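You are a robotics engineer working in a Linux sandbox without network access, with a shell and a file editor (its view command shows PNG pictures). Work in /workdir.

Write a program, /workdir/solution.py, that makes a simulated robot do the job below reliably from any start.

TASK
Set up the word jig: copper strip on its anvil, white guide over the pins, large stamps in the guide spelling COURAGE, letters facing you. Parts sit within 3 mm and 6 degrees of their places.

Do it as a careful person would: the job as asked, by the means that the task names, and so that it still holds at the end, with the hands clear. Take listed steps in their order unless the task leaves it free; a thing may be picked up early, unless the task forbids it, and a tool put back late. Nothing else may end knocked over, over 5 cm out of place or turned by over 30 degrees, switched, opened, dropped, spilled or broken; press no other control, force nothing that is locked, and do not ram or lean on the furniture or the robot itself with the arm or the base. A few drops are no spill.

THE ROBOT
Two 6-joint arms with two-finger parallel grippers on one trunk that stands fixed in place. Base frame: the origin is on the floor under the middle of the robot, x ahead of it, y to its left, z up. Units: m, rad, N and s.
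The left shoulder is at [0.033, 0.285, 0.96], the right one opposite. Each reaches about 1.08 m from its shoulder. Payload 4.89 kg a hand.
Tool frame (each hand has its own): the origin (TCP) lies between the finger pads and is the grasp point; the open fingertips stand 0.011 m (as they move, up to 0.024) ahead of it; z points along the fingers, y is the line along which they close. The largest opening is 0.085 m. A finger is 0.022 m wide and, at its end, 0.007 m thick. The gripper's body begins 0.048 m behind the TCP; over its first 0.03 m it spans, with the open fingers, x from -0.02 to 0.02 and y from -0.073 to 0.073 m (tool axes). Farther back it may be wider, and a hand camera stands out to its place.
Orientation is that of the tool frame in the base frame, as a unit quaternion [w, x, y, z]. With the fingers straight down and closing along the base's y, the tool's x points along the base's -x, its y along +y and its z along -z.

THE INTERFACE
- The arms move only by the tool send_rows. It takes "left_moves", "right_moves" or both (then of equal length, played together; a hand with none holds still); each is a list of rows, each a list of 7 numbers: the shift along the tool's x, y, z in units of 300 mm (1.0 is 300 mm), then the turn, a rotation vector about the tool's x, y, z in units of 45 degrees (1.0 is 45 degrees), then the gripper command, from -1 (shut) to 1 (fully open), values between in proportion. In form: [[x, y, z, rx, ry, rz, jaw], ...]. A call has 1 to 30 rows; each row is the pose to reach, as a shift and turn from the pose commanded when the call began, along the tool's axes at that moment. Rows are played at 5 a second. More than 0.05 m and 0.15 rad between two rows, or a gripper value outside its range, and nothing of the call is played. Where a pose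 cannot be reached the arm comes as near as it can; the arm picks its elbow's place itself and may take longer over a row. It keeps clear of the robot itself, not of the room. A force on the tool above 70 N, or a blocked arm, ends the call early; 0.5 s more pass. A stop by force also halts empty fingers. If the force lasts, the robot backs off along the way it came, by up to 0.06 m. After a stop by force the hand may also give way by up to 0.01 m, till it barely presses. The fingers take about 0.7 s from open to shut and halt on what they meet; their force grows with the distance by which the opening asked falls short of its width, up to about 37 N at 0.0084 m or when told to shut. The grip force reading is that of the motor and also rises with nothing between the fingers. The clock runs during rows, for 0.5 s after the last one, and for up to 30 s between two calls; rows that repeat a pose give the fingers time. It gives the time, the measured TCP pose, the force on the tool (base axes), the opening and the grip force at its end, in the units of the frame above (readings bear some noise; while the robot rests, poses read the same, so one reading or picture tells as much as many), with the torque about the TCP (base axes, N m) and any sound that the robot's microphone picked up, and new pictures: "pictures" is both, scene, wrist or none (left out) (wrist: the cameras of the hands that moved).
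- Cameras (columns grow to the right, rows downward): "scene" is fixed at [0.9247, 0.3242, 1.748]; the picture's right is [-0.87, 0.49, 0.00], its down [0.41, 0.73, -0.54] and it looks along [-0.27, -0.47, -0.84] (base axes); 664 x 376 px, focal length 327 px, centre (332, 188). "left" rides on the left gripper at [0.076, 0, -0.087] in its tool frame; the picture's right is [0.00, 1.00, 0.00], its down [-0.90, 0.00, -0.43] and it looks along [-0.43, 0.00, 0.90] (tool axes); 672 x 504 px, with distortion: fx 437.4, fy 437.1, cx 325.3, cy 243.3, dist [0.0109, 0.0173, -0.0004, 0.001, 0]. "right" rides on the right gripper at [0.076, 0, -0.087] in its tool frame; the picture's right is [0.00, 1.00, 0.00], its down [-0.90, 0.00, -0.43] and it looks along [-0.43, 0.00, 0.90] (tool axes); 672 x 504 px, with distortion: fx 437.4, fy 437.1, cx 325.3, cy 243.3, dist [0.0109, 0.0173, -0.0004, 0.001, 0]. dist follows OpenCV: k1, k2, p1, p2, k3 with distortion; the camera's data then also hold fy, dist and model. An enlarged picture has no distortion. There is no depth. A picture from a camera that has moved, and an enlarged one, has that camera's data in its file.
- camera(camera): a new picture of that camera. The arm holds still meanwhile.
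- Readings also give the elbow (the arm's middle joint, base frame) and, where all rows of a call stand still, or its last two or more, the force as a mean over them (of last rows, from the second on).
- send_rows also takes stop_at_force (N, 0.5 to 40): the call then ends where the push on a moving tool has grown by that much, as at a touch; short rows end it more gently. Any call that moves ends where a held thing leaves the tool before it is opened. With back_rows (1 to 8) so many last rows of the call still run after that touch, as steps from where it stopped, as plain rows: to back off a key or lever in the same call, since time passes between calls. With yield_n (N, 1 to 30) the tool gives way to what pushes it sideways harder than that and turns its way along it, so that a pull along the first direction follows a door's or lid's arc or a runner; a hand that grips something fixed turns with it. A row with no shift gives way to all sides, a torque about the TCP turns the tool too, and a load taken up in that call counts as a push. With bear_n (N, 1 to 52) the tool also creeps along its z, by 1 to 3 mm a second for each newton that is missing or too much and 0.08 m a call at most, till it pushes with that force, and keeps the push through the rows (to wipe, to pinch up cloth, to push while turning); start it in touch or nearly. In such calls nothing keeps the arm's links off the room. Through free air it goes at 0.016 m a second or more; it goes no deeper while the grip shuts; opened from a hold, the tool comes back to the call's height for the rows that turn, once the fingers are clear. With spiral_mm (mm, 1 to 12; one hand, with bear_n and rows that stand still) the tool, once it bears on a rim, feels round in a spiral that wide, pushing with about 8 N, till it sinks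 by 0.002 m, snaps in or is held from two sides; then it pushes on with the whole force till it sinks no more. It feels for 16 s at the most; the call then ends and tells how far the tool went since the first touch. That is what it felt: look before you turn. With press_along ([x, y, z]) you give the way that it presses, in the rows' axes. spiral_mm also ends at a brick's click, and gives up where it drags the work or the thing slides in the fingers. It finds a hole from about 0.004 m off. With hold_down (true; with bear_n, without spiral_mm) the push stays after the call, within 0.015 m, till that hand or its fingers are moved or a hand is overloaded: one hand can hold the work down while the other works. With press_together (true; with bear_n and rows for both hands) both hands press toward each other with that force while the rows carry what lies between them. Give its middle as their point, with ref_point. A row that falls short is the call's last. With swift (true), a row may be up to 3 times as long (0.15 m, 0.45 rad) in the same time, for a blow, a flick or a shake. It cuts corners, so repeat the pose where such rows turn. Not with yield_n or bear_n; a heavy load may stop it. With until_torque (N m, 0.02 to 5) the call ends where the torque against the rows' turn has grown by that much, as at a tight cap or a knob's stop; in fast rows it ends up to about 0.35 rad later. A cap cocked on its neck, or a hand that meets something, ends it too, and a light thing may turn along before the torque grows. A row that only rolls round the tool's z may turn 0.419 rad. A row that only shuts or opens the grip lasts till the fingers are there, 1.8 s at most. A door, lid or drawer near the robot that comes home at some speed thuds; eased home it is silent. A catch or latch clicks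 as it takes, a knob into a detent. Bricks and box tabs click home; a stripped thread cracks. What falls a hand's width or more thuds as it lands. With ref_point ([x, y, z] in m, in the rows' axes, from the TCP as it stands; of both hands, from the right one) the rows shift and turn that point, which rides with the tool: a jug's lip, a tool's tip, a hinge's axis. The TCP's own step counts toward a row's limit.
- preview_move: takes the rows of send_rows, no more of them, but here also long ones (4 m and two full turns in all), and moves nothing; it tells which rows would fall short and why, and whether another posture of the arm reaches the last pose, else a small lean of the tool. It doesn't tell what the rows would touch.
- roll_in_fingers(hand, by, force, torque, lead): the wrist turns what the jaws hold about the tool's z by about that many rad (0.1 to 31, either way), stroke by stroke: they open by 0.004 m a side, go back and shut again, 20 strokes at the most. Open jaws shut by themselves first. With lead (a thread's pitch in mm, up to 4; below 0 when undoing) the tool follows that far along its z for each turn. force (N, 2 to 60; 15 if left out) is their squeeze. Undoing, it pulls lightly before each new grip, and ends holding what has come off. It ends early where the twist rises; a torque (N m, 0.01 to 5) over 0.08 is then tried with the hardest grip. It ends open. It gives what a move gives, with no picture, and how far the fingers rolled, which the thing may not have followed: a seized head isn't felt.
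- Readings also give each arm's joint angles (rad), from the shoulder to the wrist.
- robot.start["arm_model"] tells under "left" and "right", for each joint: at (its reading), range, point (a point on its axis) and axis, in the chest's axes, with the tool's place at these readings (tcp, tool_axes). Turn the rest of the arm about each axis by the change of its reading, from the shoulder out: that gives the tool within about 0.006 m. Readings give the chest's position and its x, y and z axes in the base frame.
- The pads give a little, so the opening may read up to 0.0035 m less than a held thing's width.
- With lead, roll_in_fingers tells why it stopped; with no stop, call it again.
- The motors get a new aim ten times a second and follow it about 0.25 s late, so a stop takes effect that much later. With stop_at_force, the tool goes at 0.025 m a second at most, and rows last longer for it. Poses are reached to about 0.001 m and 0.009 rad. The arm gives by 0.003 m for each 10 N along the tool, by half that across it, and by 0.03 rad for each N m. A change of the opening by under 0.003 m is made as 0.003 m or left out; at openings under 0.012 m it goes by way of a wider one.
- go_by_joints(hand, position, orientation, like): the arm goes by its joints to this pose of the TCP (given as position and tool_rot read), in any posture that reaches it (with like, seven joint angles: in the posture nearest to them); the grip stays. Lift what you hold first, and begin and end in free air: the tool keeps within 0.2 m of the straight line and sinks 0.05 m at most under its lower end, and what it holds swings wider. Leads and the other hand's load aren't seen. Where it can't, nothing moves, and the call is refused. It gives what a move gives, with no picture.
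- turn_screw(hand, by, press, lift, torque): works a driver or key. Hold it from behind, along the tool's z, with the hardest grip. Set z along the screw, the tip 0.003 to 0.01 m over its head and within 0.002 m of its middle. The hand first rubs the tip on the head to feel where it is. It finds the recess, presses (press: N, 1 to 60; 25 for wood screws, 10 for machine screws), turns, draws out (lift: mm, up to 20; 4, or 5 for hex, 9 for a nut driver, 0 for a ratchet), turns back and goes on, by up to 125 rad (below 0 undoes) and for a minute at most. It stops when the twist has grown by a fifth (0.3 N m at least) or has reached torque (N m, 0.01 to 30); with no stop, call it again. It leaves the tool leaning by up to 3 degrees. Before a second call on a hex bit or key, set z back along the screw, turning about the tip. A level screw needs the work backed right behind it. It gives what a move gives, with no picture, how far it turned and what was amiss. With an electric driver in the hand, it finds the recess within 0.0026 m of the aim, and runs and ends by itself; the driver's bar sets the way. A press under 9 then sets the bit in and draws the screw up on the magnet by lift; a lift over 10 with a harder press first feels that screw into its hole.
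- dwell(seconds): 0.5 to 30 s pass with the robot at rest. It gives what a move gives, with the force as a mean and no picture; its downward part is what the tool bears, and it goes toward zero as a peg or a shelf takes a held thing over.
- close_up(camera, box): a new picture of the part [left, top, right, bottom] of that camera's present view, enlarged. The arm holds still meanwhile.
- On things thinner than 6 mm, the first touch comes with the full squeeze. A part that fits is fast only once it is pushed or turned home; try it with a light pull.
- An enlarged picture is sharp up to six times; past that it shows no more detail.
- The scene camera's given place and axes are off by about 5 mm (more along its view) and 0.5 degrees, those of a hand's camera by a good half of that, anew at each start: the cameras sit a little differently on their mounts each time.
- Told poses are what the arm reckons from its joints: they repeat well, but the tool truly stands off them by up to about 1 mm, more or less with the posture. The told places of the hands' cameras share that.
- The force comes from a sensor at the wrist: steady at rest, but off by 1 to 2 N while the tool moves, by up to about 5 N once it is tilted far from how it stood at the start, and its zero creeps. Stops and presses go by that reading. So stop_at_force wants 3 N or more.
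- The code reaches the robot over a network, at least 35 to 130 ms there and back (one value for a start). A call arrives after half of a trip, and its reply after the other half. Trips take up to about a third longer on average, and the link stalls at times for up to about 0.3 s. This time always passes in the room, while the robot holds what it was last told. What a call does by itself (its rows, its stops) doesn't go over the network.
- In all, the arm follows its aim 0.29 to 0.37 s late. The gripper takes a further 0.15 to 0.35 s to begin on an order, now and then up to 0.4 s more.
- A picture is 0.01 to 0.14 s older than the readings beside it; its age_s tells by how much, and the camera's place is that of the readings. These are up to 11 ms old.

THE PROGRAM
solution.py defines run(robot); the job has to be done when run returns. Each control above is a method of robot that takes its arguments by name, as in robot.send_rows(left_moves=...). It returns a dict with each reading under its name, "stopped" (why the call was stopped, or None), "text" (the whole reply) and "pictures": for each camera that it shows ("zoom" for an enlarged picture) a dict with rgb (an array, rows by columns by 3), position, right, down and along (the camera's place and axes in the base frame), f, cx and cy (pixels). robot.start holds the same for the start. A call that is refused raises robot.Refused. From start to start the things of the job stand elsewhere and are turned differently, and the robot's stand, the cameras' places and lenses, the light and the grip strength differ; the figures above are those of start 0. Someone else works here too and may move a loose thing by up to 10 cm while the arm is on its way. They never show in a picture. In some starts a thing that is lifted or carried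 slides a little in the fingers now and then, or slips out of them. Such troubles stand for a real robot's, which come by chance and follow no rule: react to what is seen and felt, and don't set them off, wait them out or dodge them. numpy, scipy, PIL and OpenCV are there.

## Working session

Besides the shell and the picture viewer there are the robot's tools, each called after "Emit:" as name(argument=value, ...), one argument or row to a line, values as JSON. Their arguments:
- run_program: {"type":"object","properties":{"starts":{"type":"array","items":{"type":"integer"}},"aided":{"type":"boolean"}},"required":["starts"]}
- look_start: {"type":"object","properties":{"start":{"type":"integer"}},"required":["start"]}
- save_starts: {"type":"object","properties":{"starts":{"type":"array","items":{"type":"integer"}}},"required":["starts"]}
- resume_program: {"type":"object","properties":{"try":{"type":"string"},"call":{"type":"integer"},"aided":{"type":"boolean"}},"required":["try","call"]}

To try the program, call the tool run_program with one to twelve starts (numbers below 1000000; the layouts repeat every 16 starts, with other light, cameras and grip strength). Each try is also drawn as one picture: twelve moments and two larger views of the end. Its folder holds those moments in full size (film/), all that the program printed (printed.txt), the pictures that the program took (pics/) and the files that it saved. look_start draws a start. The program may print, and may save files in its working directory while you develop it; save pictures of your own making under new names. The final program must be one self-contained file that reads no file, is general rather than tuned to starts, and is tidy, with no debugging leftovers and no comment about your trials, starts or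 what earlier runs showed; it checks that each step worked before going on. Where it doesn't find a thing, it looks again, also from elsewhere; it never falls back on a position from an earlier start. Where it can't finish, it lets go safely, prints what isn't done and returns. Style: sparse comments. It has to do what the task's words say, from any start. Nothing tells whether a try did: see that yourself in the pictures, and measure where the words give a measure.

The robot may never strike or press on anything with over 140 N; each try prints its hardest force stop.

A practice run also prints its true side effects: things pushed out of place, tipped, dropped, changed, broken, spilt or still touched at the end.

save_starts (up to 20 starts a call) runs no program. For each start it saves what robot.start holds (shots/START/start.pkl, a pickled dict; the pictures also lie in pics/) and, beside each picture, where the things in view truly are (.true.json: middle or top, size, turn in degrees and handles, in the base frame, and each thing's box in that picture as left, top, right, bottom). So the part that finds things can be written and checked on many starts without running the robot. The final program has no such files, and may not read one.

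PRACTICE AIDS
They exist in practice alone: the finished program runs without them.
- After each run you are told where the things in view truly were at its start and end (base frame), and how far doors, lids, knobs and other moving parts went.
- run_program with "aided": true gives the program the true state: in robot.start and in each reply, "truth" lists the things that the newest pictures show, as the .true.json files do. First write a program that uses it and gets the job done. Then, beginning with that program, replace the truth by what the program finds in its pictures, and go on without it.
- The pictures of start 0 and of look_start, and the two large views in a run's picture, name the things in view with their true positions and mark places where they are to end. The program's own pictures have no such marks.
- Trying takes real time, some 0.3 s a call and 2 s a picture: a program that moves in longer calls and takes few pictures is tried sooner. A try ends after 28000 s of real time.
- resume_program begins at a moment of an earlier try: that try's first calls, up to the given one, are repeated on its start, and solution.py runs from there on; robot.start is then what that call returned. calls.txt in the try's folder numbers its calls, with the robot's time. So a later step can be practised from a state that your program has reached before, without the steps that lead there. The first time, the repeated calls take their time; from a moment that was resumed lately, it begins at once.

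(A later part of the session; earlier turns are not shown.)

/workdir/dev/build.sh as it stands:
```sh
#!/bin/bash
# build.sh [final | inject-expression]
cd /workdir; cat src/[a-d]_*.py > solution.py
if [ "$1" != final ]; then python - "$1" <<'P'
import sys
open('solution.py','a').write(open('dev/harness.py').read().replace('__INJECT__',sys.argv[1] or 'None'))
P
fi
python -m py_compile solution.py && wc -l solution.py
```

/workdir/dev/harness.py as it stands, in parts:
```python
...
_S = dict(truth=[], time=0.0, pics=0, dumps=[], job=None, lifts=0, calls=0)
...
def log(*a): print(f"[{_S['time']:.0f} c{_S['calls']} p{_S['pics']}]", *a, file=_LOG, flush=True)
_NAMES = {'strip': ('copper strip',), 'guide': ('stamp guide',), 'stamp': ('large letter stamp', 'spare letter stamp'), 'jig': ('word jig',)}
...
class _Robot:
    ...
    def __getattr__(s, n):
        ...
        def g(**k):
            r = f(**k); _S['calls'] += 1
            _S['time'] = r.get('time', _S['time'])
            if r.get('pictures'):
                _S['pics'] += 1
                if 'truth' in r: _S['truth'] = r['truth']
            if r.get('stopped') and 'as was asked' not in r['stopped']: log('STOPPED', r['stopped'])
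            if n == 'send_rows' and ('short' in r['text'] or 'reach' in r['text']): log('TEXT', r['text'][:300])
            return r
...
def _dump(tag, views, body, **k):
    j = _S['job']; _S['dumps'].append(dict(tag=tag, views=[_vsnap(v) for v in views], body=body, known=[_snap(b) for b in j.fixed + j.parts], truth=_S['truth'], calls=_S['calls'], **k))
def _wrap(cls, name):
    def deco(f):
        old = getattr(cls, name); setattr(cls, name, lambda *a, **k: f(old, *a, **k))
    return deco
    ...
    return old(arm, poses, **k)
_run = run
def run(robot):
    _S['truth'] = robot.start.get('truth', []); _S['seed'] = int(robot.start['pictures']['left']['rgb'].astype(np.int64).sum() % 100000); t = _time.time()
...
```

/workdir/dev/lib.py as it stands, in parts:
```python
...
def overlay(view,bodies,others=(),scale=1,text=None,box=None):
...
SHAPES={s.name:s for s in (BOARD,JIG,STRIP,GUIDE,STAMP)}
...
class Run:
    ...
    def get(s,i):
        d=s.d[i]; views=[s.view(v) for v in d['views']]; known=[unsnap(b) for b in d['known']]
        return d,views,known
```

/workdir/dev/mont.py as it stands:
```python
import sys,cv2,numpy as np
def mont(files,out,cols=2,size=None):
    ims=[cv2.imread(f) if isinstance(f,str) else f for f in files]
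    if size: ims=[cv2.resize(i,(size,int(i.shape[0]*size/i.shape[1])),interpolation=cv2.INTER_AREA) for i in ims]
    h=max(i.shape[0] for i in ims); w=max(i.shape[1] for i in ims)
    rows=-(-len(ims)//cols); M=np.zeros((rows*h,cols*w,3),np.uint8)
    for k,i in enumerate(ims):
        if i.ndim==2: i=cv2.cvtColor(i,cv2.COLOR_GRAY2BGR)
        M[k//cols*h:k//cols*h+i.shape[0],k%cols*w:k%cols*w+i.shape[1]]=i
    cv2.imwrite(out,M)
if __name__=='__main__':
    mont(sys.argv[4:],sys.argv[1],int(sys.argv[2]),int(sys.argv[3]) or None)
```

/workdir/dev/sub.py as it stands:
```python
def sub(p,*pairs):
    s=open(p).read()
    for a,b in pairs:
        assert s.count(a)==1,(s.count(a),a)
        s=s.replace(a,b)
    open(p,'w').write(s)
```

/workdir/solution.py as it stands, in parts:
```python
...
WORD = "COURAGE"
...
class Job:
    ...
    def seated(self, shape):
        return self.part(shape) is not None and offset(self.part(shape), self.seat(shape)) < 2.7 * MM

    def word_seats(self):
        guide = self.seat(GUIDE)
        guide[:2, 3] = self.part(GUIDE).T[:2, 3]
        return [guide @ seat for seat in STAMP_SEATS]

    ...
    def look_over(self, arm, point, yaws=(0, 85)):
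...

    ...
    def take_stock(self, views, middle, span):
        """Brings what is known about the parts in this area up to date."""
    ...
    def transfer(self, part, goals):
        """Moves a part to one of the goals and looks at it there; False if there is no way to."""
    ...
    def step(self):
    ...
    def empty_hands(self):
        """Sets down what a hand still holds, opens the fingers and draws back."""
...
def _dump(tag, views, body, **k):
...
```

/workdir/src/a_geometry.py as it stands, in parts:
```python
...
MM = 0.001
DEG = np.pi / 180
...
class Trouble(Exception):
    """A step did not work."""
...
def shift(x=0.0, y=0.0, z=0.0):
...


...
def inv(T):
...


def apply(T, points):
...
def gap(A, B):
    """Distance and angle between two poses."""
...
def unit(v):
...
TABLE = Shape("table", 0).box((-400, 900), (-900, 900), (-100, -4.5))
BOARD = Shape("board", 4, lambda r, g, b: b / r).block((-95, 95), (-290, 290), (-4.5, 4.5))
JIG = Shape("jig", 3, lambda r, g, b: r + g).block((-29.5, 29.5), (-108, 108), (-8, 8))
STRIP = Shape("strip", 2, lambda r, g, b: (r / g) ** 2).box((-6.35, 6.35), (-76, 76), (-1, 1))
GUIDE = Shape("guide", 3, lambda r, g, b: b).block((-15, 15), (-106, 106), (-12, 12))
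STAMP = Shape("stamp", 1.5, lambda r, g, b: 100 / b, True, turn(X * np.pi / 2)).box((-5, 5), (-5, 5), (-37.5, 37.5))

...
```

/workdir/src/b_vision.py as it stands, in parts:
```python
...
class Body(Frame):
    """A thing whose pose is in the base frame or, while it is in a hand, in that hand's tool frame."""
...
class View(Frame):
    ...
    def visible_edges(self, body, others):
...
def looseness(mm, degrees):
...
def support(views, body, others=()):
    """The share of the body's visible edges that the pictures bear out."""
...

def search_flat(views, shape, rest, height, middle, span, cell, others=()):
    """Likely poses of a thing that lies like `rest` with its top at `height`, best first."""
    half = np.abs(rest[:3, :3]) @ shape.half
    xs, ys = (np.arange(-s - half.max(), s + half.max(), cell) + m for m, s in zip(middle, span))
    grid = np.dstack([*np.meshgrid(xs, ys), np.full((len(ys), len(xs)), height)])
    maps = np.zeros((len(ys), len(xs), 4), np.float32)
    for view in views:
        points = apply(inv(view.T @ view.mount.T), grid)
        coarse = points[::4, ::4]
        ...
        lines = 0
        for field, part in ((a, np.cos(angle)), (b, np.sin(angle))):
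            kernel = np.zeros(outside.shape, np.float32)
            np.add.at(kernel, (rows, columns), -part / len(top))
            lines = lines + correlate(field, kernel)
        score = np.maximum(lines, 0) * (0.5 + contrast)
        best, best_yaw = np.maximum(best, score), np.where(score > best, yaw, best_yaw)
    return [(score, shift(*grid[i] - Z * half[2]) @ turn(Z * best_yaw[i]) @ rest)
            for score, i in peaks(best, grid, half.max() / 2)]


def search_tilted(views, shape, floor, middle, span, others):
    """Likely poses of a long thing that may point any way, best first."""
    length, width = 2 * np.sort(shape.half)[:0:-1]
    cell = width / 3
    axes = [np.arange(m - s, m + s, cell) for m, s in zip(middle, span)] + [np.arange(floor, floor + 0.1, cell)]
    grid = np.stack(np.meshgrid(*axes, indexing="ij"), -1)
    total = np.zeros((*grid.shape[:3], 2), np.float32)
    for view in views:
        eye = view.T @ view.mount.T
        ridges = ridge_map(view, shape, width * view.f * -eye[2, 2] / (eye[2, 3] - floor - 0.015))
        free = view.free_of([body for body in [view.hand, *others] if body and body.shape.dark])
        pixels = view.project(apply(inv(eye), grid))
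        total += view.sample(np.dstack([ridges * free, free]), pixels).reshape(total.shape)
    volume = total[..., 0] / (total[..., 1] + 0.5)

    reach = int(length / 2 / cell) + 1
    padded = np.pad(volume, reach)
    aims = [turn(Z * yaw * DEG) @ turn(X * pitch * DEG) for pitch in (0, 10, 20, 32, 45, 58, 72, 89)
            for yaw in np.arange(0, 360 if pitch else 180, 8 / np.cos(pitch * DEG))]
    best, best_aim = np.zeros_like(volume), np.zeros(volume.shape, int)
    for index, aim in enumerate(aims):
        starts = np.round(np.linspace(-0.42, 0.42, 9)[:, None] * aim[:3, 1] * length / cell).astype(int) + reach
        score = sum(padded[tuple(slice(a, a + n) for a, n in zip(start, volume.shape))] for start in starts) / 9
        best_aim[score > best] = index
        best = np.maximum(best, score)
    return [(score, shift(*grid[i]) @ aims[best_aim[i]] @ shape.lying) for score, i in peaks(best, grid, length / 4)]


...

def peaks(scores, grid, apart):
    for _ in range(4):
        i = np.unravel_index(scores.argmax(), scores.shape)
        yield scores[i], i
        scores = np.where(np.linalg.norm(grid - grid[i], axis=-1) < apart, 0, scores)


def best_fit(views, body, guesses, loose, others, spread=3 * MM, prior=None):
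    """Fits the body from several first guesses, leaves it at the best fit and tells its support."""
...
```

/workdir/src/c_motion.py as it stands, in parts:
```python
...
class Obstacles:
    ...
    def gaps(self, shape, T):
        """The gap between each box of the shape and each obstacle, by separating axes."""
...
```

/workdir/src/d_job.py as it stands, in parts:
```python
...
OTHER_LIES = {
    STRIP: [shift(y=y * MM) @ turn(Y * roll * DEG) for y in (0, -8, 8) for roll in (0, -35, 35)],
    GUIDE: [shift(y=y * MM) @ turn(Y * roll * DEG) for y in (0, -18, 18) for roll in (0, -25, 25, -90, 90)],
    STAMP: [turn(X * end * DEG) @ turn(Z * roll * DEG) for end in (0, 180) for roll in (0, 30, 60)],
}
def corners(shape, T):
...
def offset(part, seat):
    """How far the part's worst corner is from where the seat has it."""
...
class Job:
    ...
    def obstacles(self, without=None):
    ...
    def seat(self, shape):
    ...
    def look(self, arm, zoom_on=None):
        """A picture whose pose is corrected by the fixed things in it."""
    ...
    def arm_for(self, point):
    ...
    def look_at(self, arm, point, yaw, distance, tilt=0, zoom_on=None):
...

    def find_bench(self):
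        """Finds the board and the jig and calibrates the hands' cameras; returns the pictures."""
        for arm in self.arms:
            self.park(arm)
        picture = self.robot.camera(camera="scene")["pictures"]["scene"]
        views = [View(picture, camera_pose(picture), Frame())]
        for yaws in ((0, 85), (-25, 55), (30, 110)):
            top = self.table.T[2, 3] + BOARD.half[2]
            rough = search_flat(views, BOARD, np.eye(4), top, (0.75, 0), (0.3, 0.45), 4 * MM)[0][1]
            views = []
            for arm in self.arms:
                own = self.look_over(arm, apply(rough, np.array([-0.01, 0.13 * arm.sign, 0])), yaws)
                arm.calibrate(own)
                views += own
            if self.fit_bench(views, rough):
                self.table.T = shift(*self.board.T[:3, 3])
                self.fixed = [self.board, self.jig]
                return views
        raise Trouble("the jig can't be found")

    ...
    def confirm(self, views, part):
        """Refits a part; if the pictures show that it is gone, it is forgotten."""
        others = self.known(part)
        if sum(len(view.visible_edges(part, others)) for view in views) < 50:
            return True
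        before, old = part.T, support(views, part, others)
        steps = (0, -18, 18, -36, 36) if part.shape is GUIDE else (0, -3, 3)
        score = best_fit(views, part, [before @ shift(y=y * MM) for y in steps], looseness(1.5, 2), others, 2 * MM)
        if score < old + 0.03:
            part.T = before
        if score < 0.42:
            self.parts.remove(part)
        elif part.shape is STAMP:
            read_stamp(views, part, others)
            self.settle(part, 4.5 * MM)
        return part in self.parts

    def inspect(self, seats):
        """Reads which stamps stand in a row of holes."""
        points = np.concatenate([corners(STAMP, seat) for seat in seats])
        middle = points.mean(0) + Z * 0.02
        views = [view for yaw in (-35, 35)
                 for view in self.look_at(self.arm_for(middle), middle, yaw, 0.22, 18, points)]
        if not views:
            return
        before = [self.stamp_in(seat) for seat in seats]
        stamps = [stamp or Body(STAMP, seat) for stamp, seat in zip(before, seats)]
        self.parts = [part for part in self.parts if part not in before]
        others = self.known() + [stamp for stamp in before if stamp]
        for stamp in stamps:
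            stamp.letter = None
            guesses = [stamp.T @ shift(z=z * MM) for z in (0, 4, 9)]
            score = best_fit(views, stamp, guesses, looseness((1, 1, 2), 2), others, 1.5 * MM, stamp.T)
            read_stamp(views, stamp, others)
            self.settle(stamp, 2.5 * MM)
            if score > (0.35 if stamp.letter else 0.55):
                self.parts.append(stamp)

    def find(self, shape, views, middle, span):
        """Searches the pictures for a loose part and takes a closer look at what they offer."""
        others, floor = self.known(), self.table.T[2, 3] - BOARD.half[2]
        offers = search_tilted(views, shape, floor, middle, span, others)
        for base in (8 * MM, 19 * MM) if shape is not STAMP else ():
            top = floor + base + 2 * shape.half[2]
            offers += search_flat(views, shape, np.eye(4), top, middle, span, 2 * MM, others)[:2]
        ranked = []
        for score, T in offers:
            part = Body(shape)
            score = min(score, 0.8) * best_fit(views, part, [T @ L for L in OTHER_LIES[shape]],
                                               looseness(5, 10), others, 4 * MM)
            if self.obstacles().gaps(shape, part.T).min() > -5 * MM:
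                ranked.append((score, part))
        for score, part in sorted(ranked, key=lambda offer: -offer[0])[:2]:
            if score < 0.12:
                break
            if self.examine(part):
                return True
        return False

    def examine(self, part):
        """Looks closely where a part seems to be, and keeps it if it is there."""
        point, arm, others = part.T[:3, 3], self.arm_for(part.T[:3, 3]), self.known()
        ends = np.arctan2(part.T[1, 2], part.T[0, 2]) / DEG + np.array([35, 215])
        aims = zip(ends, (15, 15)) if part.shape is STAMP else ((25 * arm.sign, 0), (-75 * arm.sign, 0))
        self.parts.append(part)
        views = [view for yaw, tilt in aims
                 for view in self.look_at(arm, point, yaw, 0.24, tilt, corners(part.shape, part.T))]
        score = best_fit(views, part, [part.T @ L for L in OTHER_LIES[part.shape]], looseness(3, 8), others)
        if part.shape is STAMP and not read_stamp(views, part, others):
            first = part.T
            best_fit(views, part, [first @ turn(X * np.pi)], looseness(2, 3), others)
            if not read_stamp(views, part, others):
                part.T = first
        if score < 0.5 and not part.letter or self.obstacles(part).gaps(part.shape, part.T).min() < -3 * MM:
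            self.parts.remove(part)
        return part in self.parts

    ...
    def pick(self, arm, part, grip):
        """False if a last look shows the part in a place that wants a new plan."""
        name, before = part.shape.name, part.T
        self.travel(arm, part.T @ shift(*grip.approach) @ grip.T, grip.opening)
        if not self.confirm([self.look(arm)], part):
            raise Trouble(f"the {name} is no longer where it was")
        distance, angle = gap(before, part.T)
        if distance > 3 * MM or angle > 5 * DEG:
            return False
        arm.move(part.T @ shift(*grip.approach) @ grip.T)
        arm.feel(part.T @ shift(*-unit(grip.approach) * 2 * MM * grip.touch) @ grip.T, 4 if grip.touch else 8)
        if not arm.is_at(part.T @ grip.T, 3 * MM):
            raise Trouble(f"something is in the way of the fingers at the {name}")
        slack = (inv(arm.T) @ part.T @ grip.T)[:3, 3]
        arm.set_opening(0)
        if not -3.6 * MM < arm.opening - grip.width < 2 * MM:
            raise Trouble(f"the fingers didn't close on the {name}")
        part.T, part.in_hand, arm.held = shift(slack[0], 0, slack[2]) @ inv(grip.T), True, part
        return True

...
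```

View /workdir/tmp/m.png

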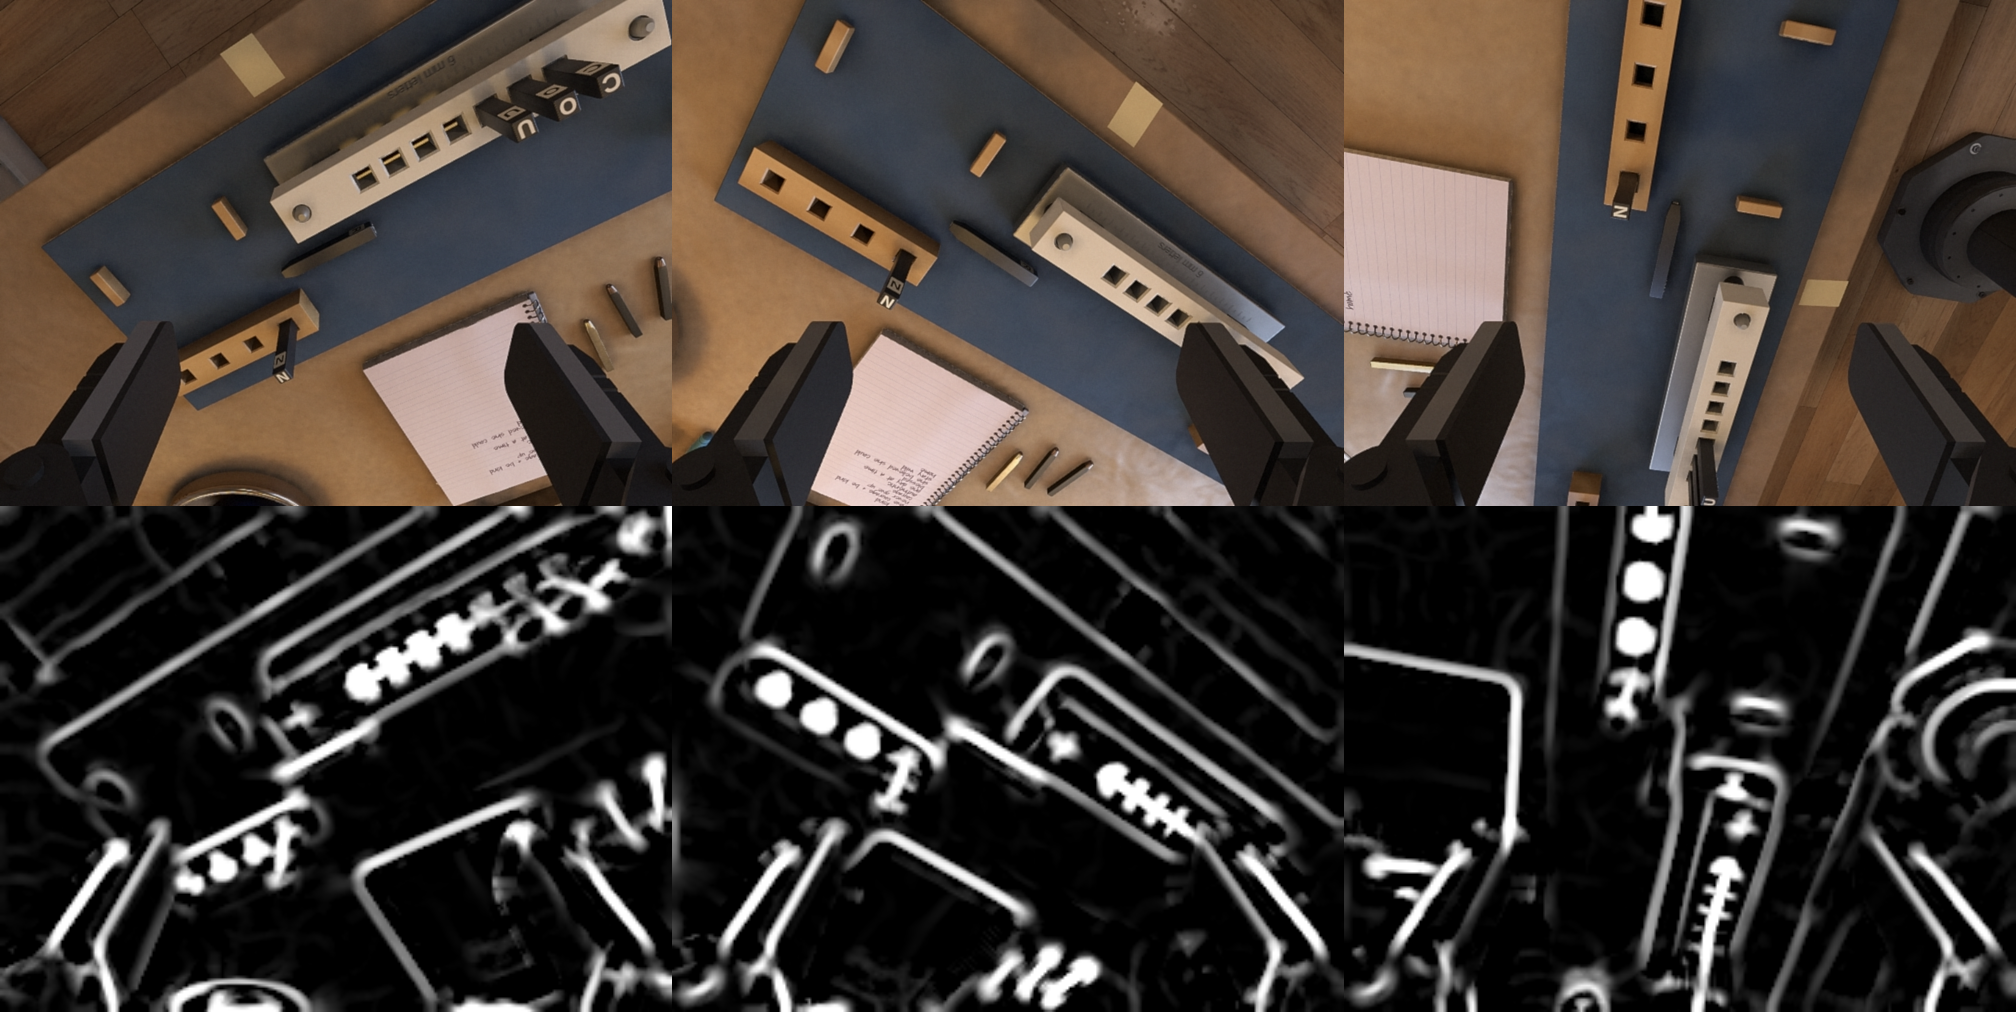

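```bash
cd /workdir && python - <<'P'
exec(open('dev/sub.py').read())
sub('src/b_vision.py',
("""    volume = total[..., 0] / (total[..., 1] + 0.5)

    reach = int(length / 2 / cell) + 1
""","""    volume = total[..., 0] / (total[..., 1] + 0.5)
    for body in others:
        local = apply(inv(body.T), grid)
        for centre, half in body.shape.boxes:
            volume[(np.abs(local - centre) < half + shape.half.min() - 2 * MM).all(3)] = 0

    probes = np.r_[np.linspace(-0.42, 0.42, 9), -0.68, 0.68] * length / cell
    weights = [1 / 9] * 9 + [-0.2] * 2  # the bar must not go on past its ends
    reach = int(probes.max()) + 1
"""),
("""        starts = np.round(np.linspace(-0.42, 0.42, 9)[:, None] * aim[:3, 1] * length / cell).astype(int) + reach
        score = sum(padded[tuple(slice(a, a + n) for a, n in zip(start, volume.shape))] for start in starts) / 9
""","""        starts = np.round(probes[:, None] * aim[:3, 1]).astype(int) + reach
        score = sum(weight * padded[tuple(slice(a, a + n) for a, n in zip(start, volume.shape))]
                    for weight, start in zip(weights, starts))
"""),
("peaks(best, grid, length / 4)]","peaks(best, grid, length / 4, 8)]"),
("peaks(best, grid, half.max() / 2)]","peaks(best, grid, half.max() / 2, 3)]"),
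("""def peaks(scores, grid, apart):
    for _ in range(4):""","""def peaks(scores, grid, apart, count):
    for _ in range(count):"""))
sub('src/d_job.py',
("""        others, floor = self.known(), self.table.T[2, 3] - BOARD.half[2]
        offers = search_tilted(views, shape, floor, middle, span, others)
        for base in (8 * MM, 19 * MM) if shape is not STAMP else ():
            top = floor + base + 2 * shape.half[2]
            offers += search_flat(views, shape, np.eye(4), top, middle, span, 2 * MM, others)[:2]
        ranked = []
        for score, T in offers:
            part = Body(shape)
            score = min(score, 0.8) * best_fit(views, part, [T @ L for L in OTHER_LIES[shape]],
                                               looseness(5, 10), others, 4 * MM)
            if self.obstacles().gaps(shape, part.T).min() > -5 * MM:
                ranked.append((score, part))
        for score, part in sorted(ranked, key=lambda offer: -offer[0])[:2]:
            if score < 0.12:
                break
            if self.examine(part):
                return True
        return False
""","""        return any(self.examine(part) for score, part in self.candidates(shape, views, middle, span)[:3] if score > 0.15)

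    def candidates(self, shape, views, middle, span):
        others, floor = self.known(), self.table.T[2, 3] - BOARD.half[2]
        offers = search_tilted(views, shape, floor, middle, span, others)
        for base in (9 * MM, 21 * MM):
            top = floor + base + 2 * shape.half.min()
            offers += search_flat(views, shape, shape.lying, top, middle, span, 2 * MM, others)
        ranked = []
        for score, T in offers:
            part = Body(shape)
            score = min(score, 0.6) ** 0.5 * best_fit(views, part, [T @ L for L in OTHER_LIES[shape]],
                                                      looseness(5, 10), others, 4 * MM)
            on_board = (np.abs((inv(self.board.T) @ part.T)[:2, 3]) < BOARD.half[:2] + 0.02).all()
            if self.obstacles().gaps(shape, part.T).min() > -5 * MM:
                ranked.append((score * (1 if on_board else 0.7), part))
        distinct = []
        for score, part in sorted(ranked, key=lambda offer: -offer[0]):
            if all(gap(part.T, other.T)[0] > 0.02 for _, other in distinct):
                distinct.append((score, part))
        return distinct
"""))
P
cat >> dev/lib.py <<'E'
def job_from(known):
    j=Job.__new__(Job); j.fixed=[b for b in known if b.shape in (BOARD,JIG)]; j.board,j.jig=j.fixed; j.parts=[b for b in known if b not in j.fixed]
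    j.table=Body(TABLE,shift(*j.board.T[:3,3])); j.setbacks=0; j.chance=np.random.default_rng(0); return j
NAMES = {'strip': ('copper strip',), 'guide': ('stamp guide',), 'stamp': ('large letter stamp', 'spare letter stamp')}
def terr(truth,shape,T):
    c=[np.linalg.norm(T[:3,3]-o['centre'])/MM for o in truth if o['name'] in NAMES[shape.name]]
    return min(c) if c else -1
E
cat > dev/t15.py <<'E'
exec(open('/workdir/dev/lib.py').read())
for name in sys.argv[2:]:
  r=Run(name); n=0
  for i,dd in enumerate(r.d):
    if dd['tag']!='find' or dd['shape'] not in sys.argv[1] or n>=4: continue
    n+=1; d,views,known=r.get(i); j=job_from(known); sh=SHAPES[d['shape']]; t=time.time()
    c=j.candidates(sh,views,d['middle'],d['span'])
    print(name,i,sh.name,len(views),f"{time.time()-t:.0f}s",' '.join(f"{s:.2f}@{terr(d['truth'],sh,p.T):.0f}" for s,p in c[:5]))
E
python dev/t15.py stamp,strip,guide 009_start0 009_start2 009_start4 009_start5; python - <<'E'
exec(open('/workdir/dev/lib.py').read())
r=Run('009_start0')
for i,dd in enumerate(r.d):
    if dd['tag']=='confirm' and dd['body']['shape']=='strip' and i<36:
        d,views,known=r.get(i); j=job_from(known); p=j.part(STRIP); tr=[o for o in d['truth'] if o['name']=='copper strip'][0]
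        p.T=d['body']['T']; e0=(p.T[:3,3]-tr['centre'])/MM; j.confirm(views,p); print(i,e0.round(1),((p.T[:3,3]-tr['centre'])/MM).round(1),tr['tilt'],round(support(views,p,j.known(p)),2),round(offset(p,j.seat(STRIP))/MM,1))
E
```

```text
009_start0 0 guide 4 16s 0.58@1 0.42@36 0.40@36 0.25@60
009_start0 2 strip 4 10s 0.66@1 0.56@20 0.51@28 0.14@69
009_start0 67 stamp 3 5s 0.54@1 0.43@45 0.39@83 0.38@32 0.28@119
009_start0 93 stamp 6 14s 0.35@33 0.32@139 0.28@124 0.26@111 0.19@50
009_start2 0 guide 4 16s 0.52@0 0.35@37 0.26@41 0.12@149
009_start2 2 strip 4 9s 0.66@1 0.54@24 0.51@29 0.25@35 0.24@37
009_start4 0 guide 4 15s 0.54@1 0.35@36 0.26@20 0.23@36 0.21@59
009_start4 2 strip 4 9s 0.66@1 0.55@24 0.51@27 0.39@348 0.26@32
009_start5 0 guide 4 14s 0.46@1 0.32@36 0.26@37 0.18@102 0.11@149
009_start5 2 strip 4 9s 0.65@2 0.55@25 0.50@30 0.23@44 0.18@68
12 [ 0.1 -0.4 -0.1] [ 0.3 -0.6 -0.3] 0 0.91 209.1
14 [ 0.6 -0.2 -0.6] [ 0.7 -0.5 -0.8] 0 0.89 1.0
15 [ 0.7  3.6 -0. ] [ 0.7  3.6 -0. ] 0 0.77 5.5
16 [ 0.7  6.9 -0.2] [ 0.7  8.9 -0.5] 0 0.8 9.6
19 [ 0.6  6.8 -3.6] [ 0.5  3.1 -2. ] 3 0.86 6.0
20 [ 0.6  5.2 -0.7] [0.6 2.6 0.5] 3 0.72 9.8
22 [ 0.6  4.8 -3.6] [ 0.4  1.4 -1.9] 2 0.87 5.2
23 [ 0.4  2.6 -1.4] [ 0.4 -0.5 -1.2] 2 0.89 6.7
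24 [ 0.4 -0.4 -1.1] [ 0.4 -0.6 -0.8] 2 0.89 7.3
26 [ 0.6 -0.2 -0.6] [ 0.3 -2.8 -0.6] 0 0.88 3.3
27 [ 0.3 -2.2 -0.3] [ 0.3 -0.2 -0.9] 0 0.9 1.9
29 [ 0.6 -1.2 -0.6] [ 0.7 -1.1 -0.5] 0 0.9 1.4
30 [ 0.7 -4.2 -0.6] [ 0.6 -0.8 -0.8] 0 0.89 1.0
32 [ 0.6 -0.2 -0.6] [ 0.6 -0.2 -0.6] 0 0.87 0.0
35 [ 0.6 -0.2 -0.6] [ 0.8 -2.9 -0.6] 0 0.88 3.1
```

```bash
cd /workdir && python - <<'E'
exec(open('/workdir/dev/lib.py').read())
r=Run('009_start0'); ims=[]
for i in (26,35,15,20):
    d,views,known=r.get(i); j=job_from(known); p=j.part(STRIP); p.T=d['body']['T']; j.confirm(views,p)
    ims.append(overlay(views[0],[p,j.jig],j.known(p),scale=2,text=f"{i}",box=(200,0,460,504)))
mont(ims,'/workdir/tmp/m.png',4)
d,views,known=r.get(93); j=job_from(known)
for s,p in j.candidates(STAMP,views,d['middle'],d['span'])[:6]: print(round(s,2),p.T[:3,3]/MM,p.T[:3,2])
for s,T in search_tilted(views,STAMP,0.8,d['middle'],d['span'],known): print('t',round(s,2),T[:3,3]/MM,T[:3,2])
E
```

```text
0.35 [ 864.41 -228.53  823.75] [-0.  1.  0.]
0.32 [961.79 -78.92 806.04] [-0.02 -1.   -0.  ]
0.28 [ 960.47 -106.27  806.79] [ 0.09 -0.99 -0.14]
0.26 [ 962.81 -149.88  802.68] [-0.02 -1.   -0.  ]
0.19 [799.8  -82.06 877.96] [ 0.01 -0.99  0.11]
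0.18 [1024.43 -352.94  829.46] [ 0.83 -0.14 -0.54]
t 0.78 [958.89 -83.62 806.67] [-0.04 -0.98 -0.17]
t 0.77 [795.56 -83.62 873.33] [ 0. -1.  0.]
t 0.76 [ 862.23 -280.29  823.33] [-0.04 -0.98 -0.17]
t 0.75 [ 862.23 -253.62  823.33] [-0.04 -0.98 -0.17]
t 0.74 [1015.56   49.71  803.33] [ 1.   -0.03  0.  ]
t 0.74 [1015.56 -353.62  840.  ] [ 0.85  0.06 -0.53]
t 0.74 [ 958.89 -113.62  806.67] [-0.04 -0.98 -0.17]
t 0.71 [ 862.23 -230.29  823.33] [-0.04 -0.98 -0.17]
```

View /workdir/tmp/m.png

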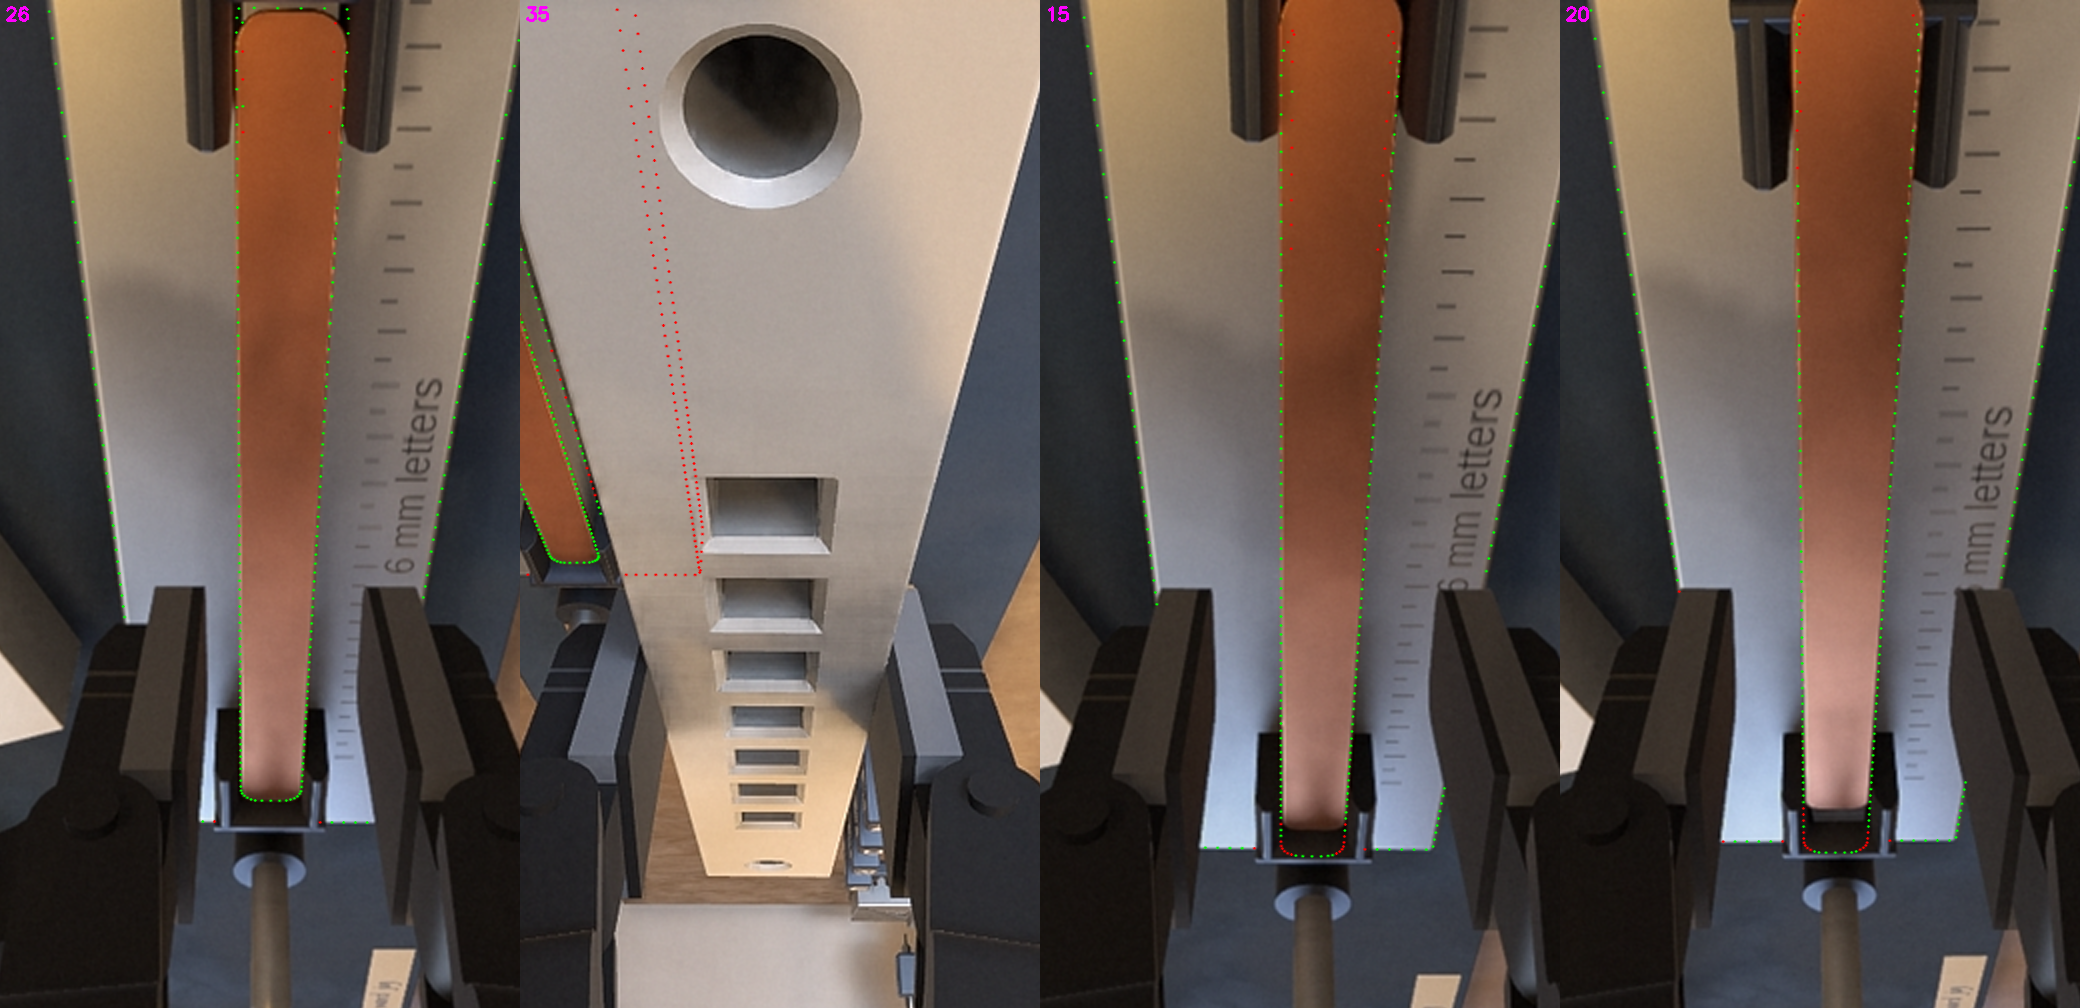

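```bash
cd /workdir && python - <<'P'
exec(open('dev/sub.py').read())
sub('src/a_geometry.py',("lambda r, g, b: 100 / b, True","lambda r, g, b: 100 / np.maximum(r, b), True"))
sub('src/b_vision.py',
("def search_flat(views, shape, rest, height, middle, span, cell, others=()):","def search_flat(views, shape, rest, height, middle, span, cell, others=(), odds=lambda points: 1):"),
("peaks(best, grid, half.max() / 2, 3)]","peaks(best * odds(grid), grid, half.max() / 2, 3)]"),
("def search_tilted(views, shape, floor, middle, span, others):","def search_tilted(views, shape, floor, middle, span, others, odds):"),
("""    return [(score, shift(*grid[i]) @ aims[best_aim[i]] @ shape.lying) for score, i in peaks(best, grid, length / 4, 8)]""",
"""    return [(score, shift(*grid[i]) @ aims[best_aim[i]] @ shape.lying)
            for score, i in peaks(best * odds(grid), grid, length / 3, 8)]"""))
sub('src/d_job.py',
("""        offers = search_tilted(views, shape, floor, middle, span, others)
""","""        offers = search_tilted(views, shape, floor, middle, span, others, self.odds)
"""),
("middle, span, 2 * MM, others)\n        ranked","middle, span, 2 * MM, others, self.odds)\n        ranked"),
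("""            on_board = (np.abs((inv(self.board.T) @ part.T)[:2, 3]) < BOARD.half[:2] + 0.02).all()
            if self.obstacles().gaps(shape, part.T).min() > -5 * MM:
                ranked.append((score * (1 if on_board else 0.7), part))
""","""            if self.obstacles().gaps(shape, part.T).min() > -5 * MM:
                ranked.append((score, part))
"""),
("""    def candidates(self,""","""    def odds(self, points):
        \"\"\"Loose parts are more likely to be on the board than beside it.\"\"\"
        beyond = (np.abs(apply(inv(self.board.T), points)) - BOARD.half)[..., :2].max(-1)
        return np.interp(beyond, (0, 0.03), (1, 0.6))

    def candidates(self,"""),
("""        others = self.known(part)
        if sum(len(view.visible_edges(part, others)) for view in views) < 50:""","""        others = [body for body in self.fixed + self.parts if body is not part]
        if sum(len(view.visible_edges(part, others)) for view in views) < 50:"""),
("""        steps = (0, -18, 18, -36, 36) if part.shape is GUIDE else (0, -3, 3)
        score = best_fit(views, part, [before @ shift(y=y * MM) for y in steps], looseness(1.5, 2), others, 2 * MM)
""","""        guesses = [before @ shift(*unit(part.shape.half) * step * MM) for step in (0, -3, 3, -7, 7)]
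        score = best_fit(views, part, guesses, looseness(2, 2), others, 2 * MM, before)
"""),
("""        point, arm, others = part.T[:3, 3], self.arm_for(part.T[:3, 3]), self.known()
        ends = np.arctan2(part.T[1, 2], part.T[0, 2]) / DEG + np.array([35, 215])
        aims = zip(ends, (15, 15)) if part.shape is STAMP else ((25 * arm.sign, 0), (-75 * arm.sign, 0))
        self.parts.append(part)
        views = [view for yaw, tilt in aims
                 for view in self.look_at(arm, point, yaw, 0.24, tilt, corners(part.shape, part.T))]
""","""        others = self.known()
        self.parts.append(part)
        views = self.look_closely(self.arm_for(part.T[:3, 3]), part)
"""),
("""        if score < 0.5 and not part.letter or""","""        if score < 0.55 and not part.letter or"""),
("""    def find_bench(self):""","""    def look_closely(self, arm, part):
        \"\"\"Two enlarged pictures of a part; of a stamp, one from either end.\"\"\"
        ends = np.arctan2(part.T[1, 2], part.T[0, 2]) / DEG + np.array([35, 215])
        aims = zip(ends, (15, 15)) if part.shape is STAMP else ((25 * arm.sign, 0), (-75 * arm.sign, 0))
        return [view for yaw, tilt in aims
                for view in self.look_at(arm, part.T[:3, 3], yaw, 0.24, tilt, corners(part.shape, part.T))]

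    def find_bench(self):"""),
("""            if not self.confirm([self.look(arm)], part):
                raise Trouble(f"the {part.shape.name} isn't where it was put")""","""            if not self.confirm(self.look_closely(arm, part) if part.shape is STRIP else [self.look(arm)], part):
                raise Trouble(f"the {part.shape.name} isn't where it was put")"""),
)
sub('dev/harness.py',
("if 'truth' in r: _S['truth'] = r['truth']","if 'truth' in r: _S['truth'] = r['truth']; _S['recent'] = (_S.get('recent', []) + [r['truth']])[-6:]"),
("truth=_S['truth'], calls","truth=_S['truth'], recent=_S.get('recent'), calls"),
("_run = run\n","""@_wrap(Job, 'empty_hands')
def _(old, j):
    old(j)
    if j.setbacks > 3: j.setbacks = 99
@_wrap(Job, 'candidates')
def _(old, j, shape, *a):
    r = old(j, shape, *a); tr = [o['centre'] for t in _S.get('recent', []) for o in t if o['name'] in _NAMES[shape.name]] or [[9, 9, 9]]
    log('candidates', shape.name, *[f"{s:.2f}@{np.linalg.norm(np.array(tr) - p.T[:3, 3], axis=1).min() / MM:.0f}" for s, p in r[:4]]); return r
_run = run
"""))
P
sed -i "s/terr(d\['truth'\]/terr(sum(d.get('recent') or [d['truth']],[])/" dev/t15.py
python - <<'E'
exec(open('/workdir/dev/lib.py').read())
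r=Run('009_start0')
for i,dd in enumerate(r.d):
    if dd['tag']=='confirm' and dd['body']['shape']=='strip' and i<36:
        d,views,known=r.get(i); j=job_from(known); p=j.part(STRIP); tr=[o for o in d['truth'] if o['name']=='copper strip'][0]
        p.T=d['body']['T']; e0=(p.T[:3,3]-tr['centre'])/MM; j.confirm(views,p); print(i,e0.round(1),((p.T[:3,3]-tr['centre'])/MM).round(1),tr['tilt'],round(support(views,p,j.known(p)),2),round(offset(p,j.seat(STRIP))/MM,1))
for i in (67,93,115,130):
    d,views,known=r.get(i); j=job_from(known)
    print(i,[(round(s,2),round(np.linalg.norm(p.T[:3,3]/MM-(848,-158,814)))) for s,p in j.candidates(STAMP,views,d['middle'],d['span'])[:5]])
E
```

```text
12 [ 0.1 -0.4 -0.1] [ 0.3 -0.6 -0.4] 0 0.91 209.1
14 [ 0.6 -0.2 -0.6] [ 0.7 -0.5 -0.9] 0 0.89 1.1
15 [ 0.7  3.6 -0. ] [ 0.6  1.  -1.3] 0 0.87 1.7
16 [ 0.7  6.9 -0.2] [ 0.7  6.9 -0.2] 0 0.77 8.1
19 [ 0.6  6.8 -3.6] [ 0.6  4.9 -1.9] 3 0.86 6.0
20 [ 0.6  5.2 -0.7] [ 0.5  2.9 -1.1] 3 0.81 5.2
22 [ 0.6  4.8 -3.6] [ 0.4  3.1 -1.9] 2 0.87 5.3
23 [ 0.4  2.6 -1.4] [ 0.4 -0.2 -1.2] 2 0.89 6.5
24 [ 0.4 -0.4 -1.1] [ 0.4 -0.6 -0.7] 2 0.89 7.4
26 [ 0.6 -0.2 -0.6] [ 0.3 -0.1 -1.1] 0 0.88 1.4
27 [ 0.3 -2.2 -0.3] [ 0.3 -0.5 -1.3] 0 0.89 2.9
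29 [ 0.6 -1.2 -0.6] [ 0.7 -1.1 -0.5] 0 0.9 1.3
30 [ 0.7 -4.2 -0.6] [ 0.6 -0.9 -0.7] 0 0.89 0.8
32 [ 0.6 -0.2 -0.6] [ 0.6 -0.2 -0.6] 0 0.87 0.0
35 [ 0.6 -0.2 -0.6] [ 1.  -0.2 -0. ] 0 0.88 1.1
67 [(0.38, 115), (0.37, 135), (0.29, 16), (0.27, 153), (0.27, 115)]
93 [(0.33, 124), (0.29, 96), (0.26, 10), (0.26, 129), (0.2, 71)]
115 [(0.38, 102), (0.33, 133), (0.3, 111), (0.26, 82), (0.18, 125)]
130 [(0.43, 4), (0.33, 118), (0.29, 72), (0.19, 42), (0.17, 139)]
```

```bash
cd /workdir && cat > dev/collect.py <<'E'

def _collect(j):
    rng = np.random.default_rng(_S['seed'])
    j.take_stock(j.find_bench(), j.board.T[:2, 3], (0.22, 0.36))
    for _ in range(4):
        if not j.seated(GUIDE): j.step()
    globals()['INJECT'] = lambda seed, n, part: _S['frac'] * (gap(part.T, np.eye(4))[0] * 0 + _S['len'])
    for letter in WORD:
        stamp, seat = j.part(STAMP, letter), j.word_seats()[WORD.index(letter)]
        _S['len'] = abs(stamp.T[1, 3] - seat[1, 3]) + 0.035 + 0.05 + 0.06
        _S['frac'] = 9 if letter in 'CU' and rng.random() < 0.7 else rng.uniform(0.13, 1.0)
        try: j.transfer(stamp, [(0, seat)])
        except Trouble as t:
            site = min((arm.T[:3, 3] for arm in j.arms), key=lambda p: np.linalg.norm(p - j.jig.T[:3, 3]))
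            j.empty_hands(); point = np.array([*site[:2], j.board.T[2, 3]]); _S['recent'] = []
            views = j.look_over(j.arm_for(point), point, (-30, 35, 100))
            _dump('find', views, None, shape='stamp', middle=point[:2], span=(0.13, 0.13))
    _S['recent'] = []
    views = [view for arm in j.arms for view in j.look_over(arm, apply(j.board.T, np.array([0, 0.16 * arm.sign, 0])), (-20, 45, 100))]
    _dump('find', views, None, shape='stamp', middle=j.board.T[:2, 3], span=(0.22, 0.36))
Job.work = _collect
E
dev/build.sh && cat dev/collect.py >> solution.py
```

```text
1387 solution.py
```

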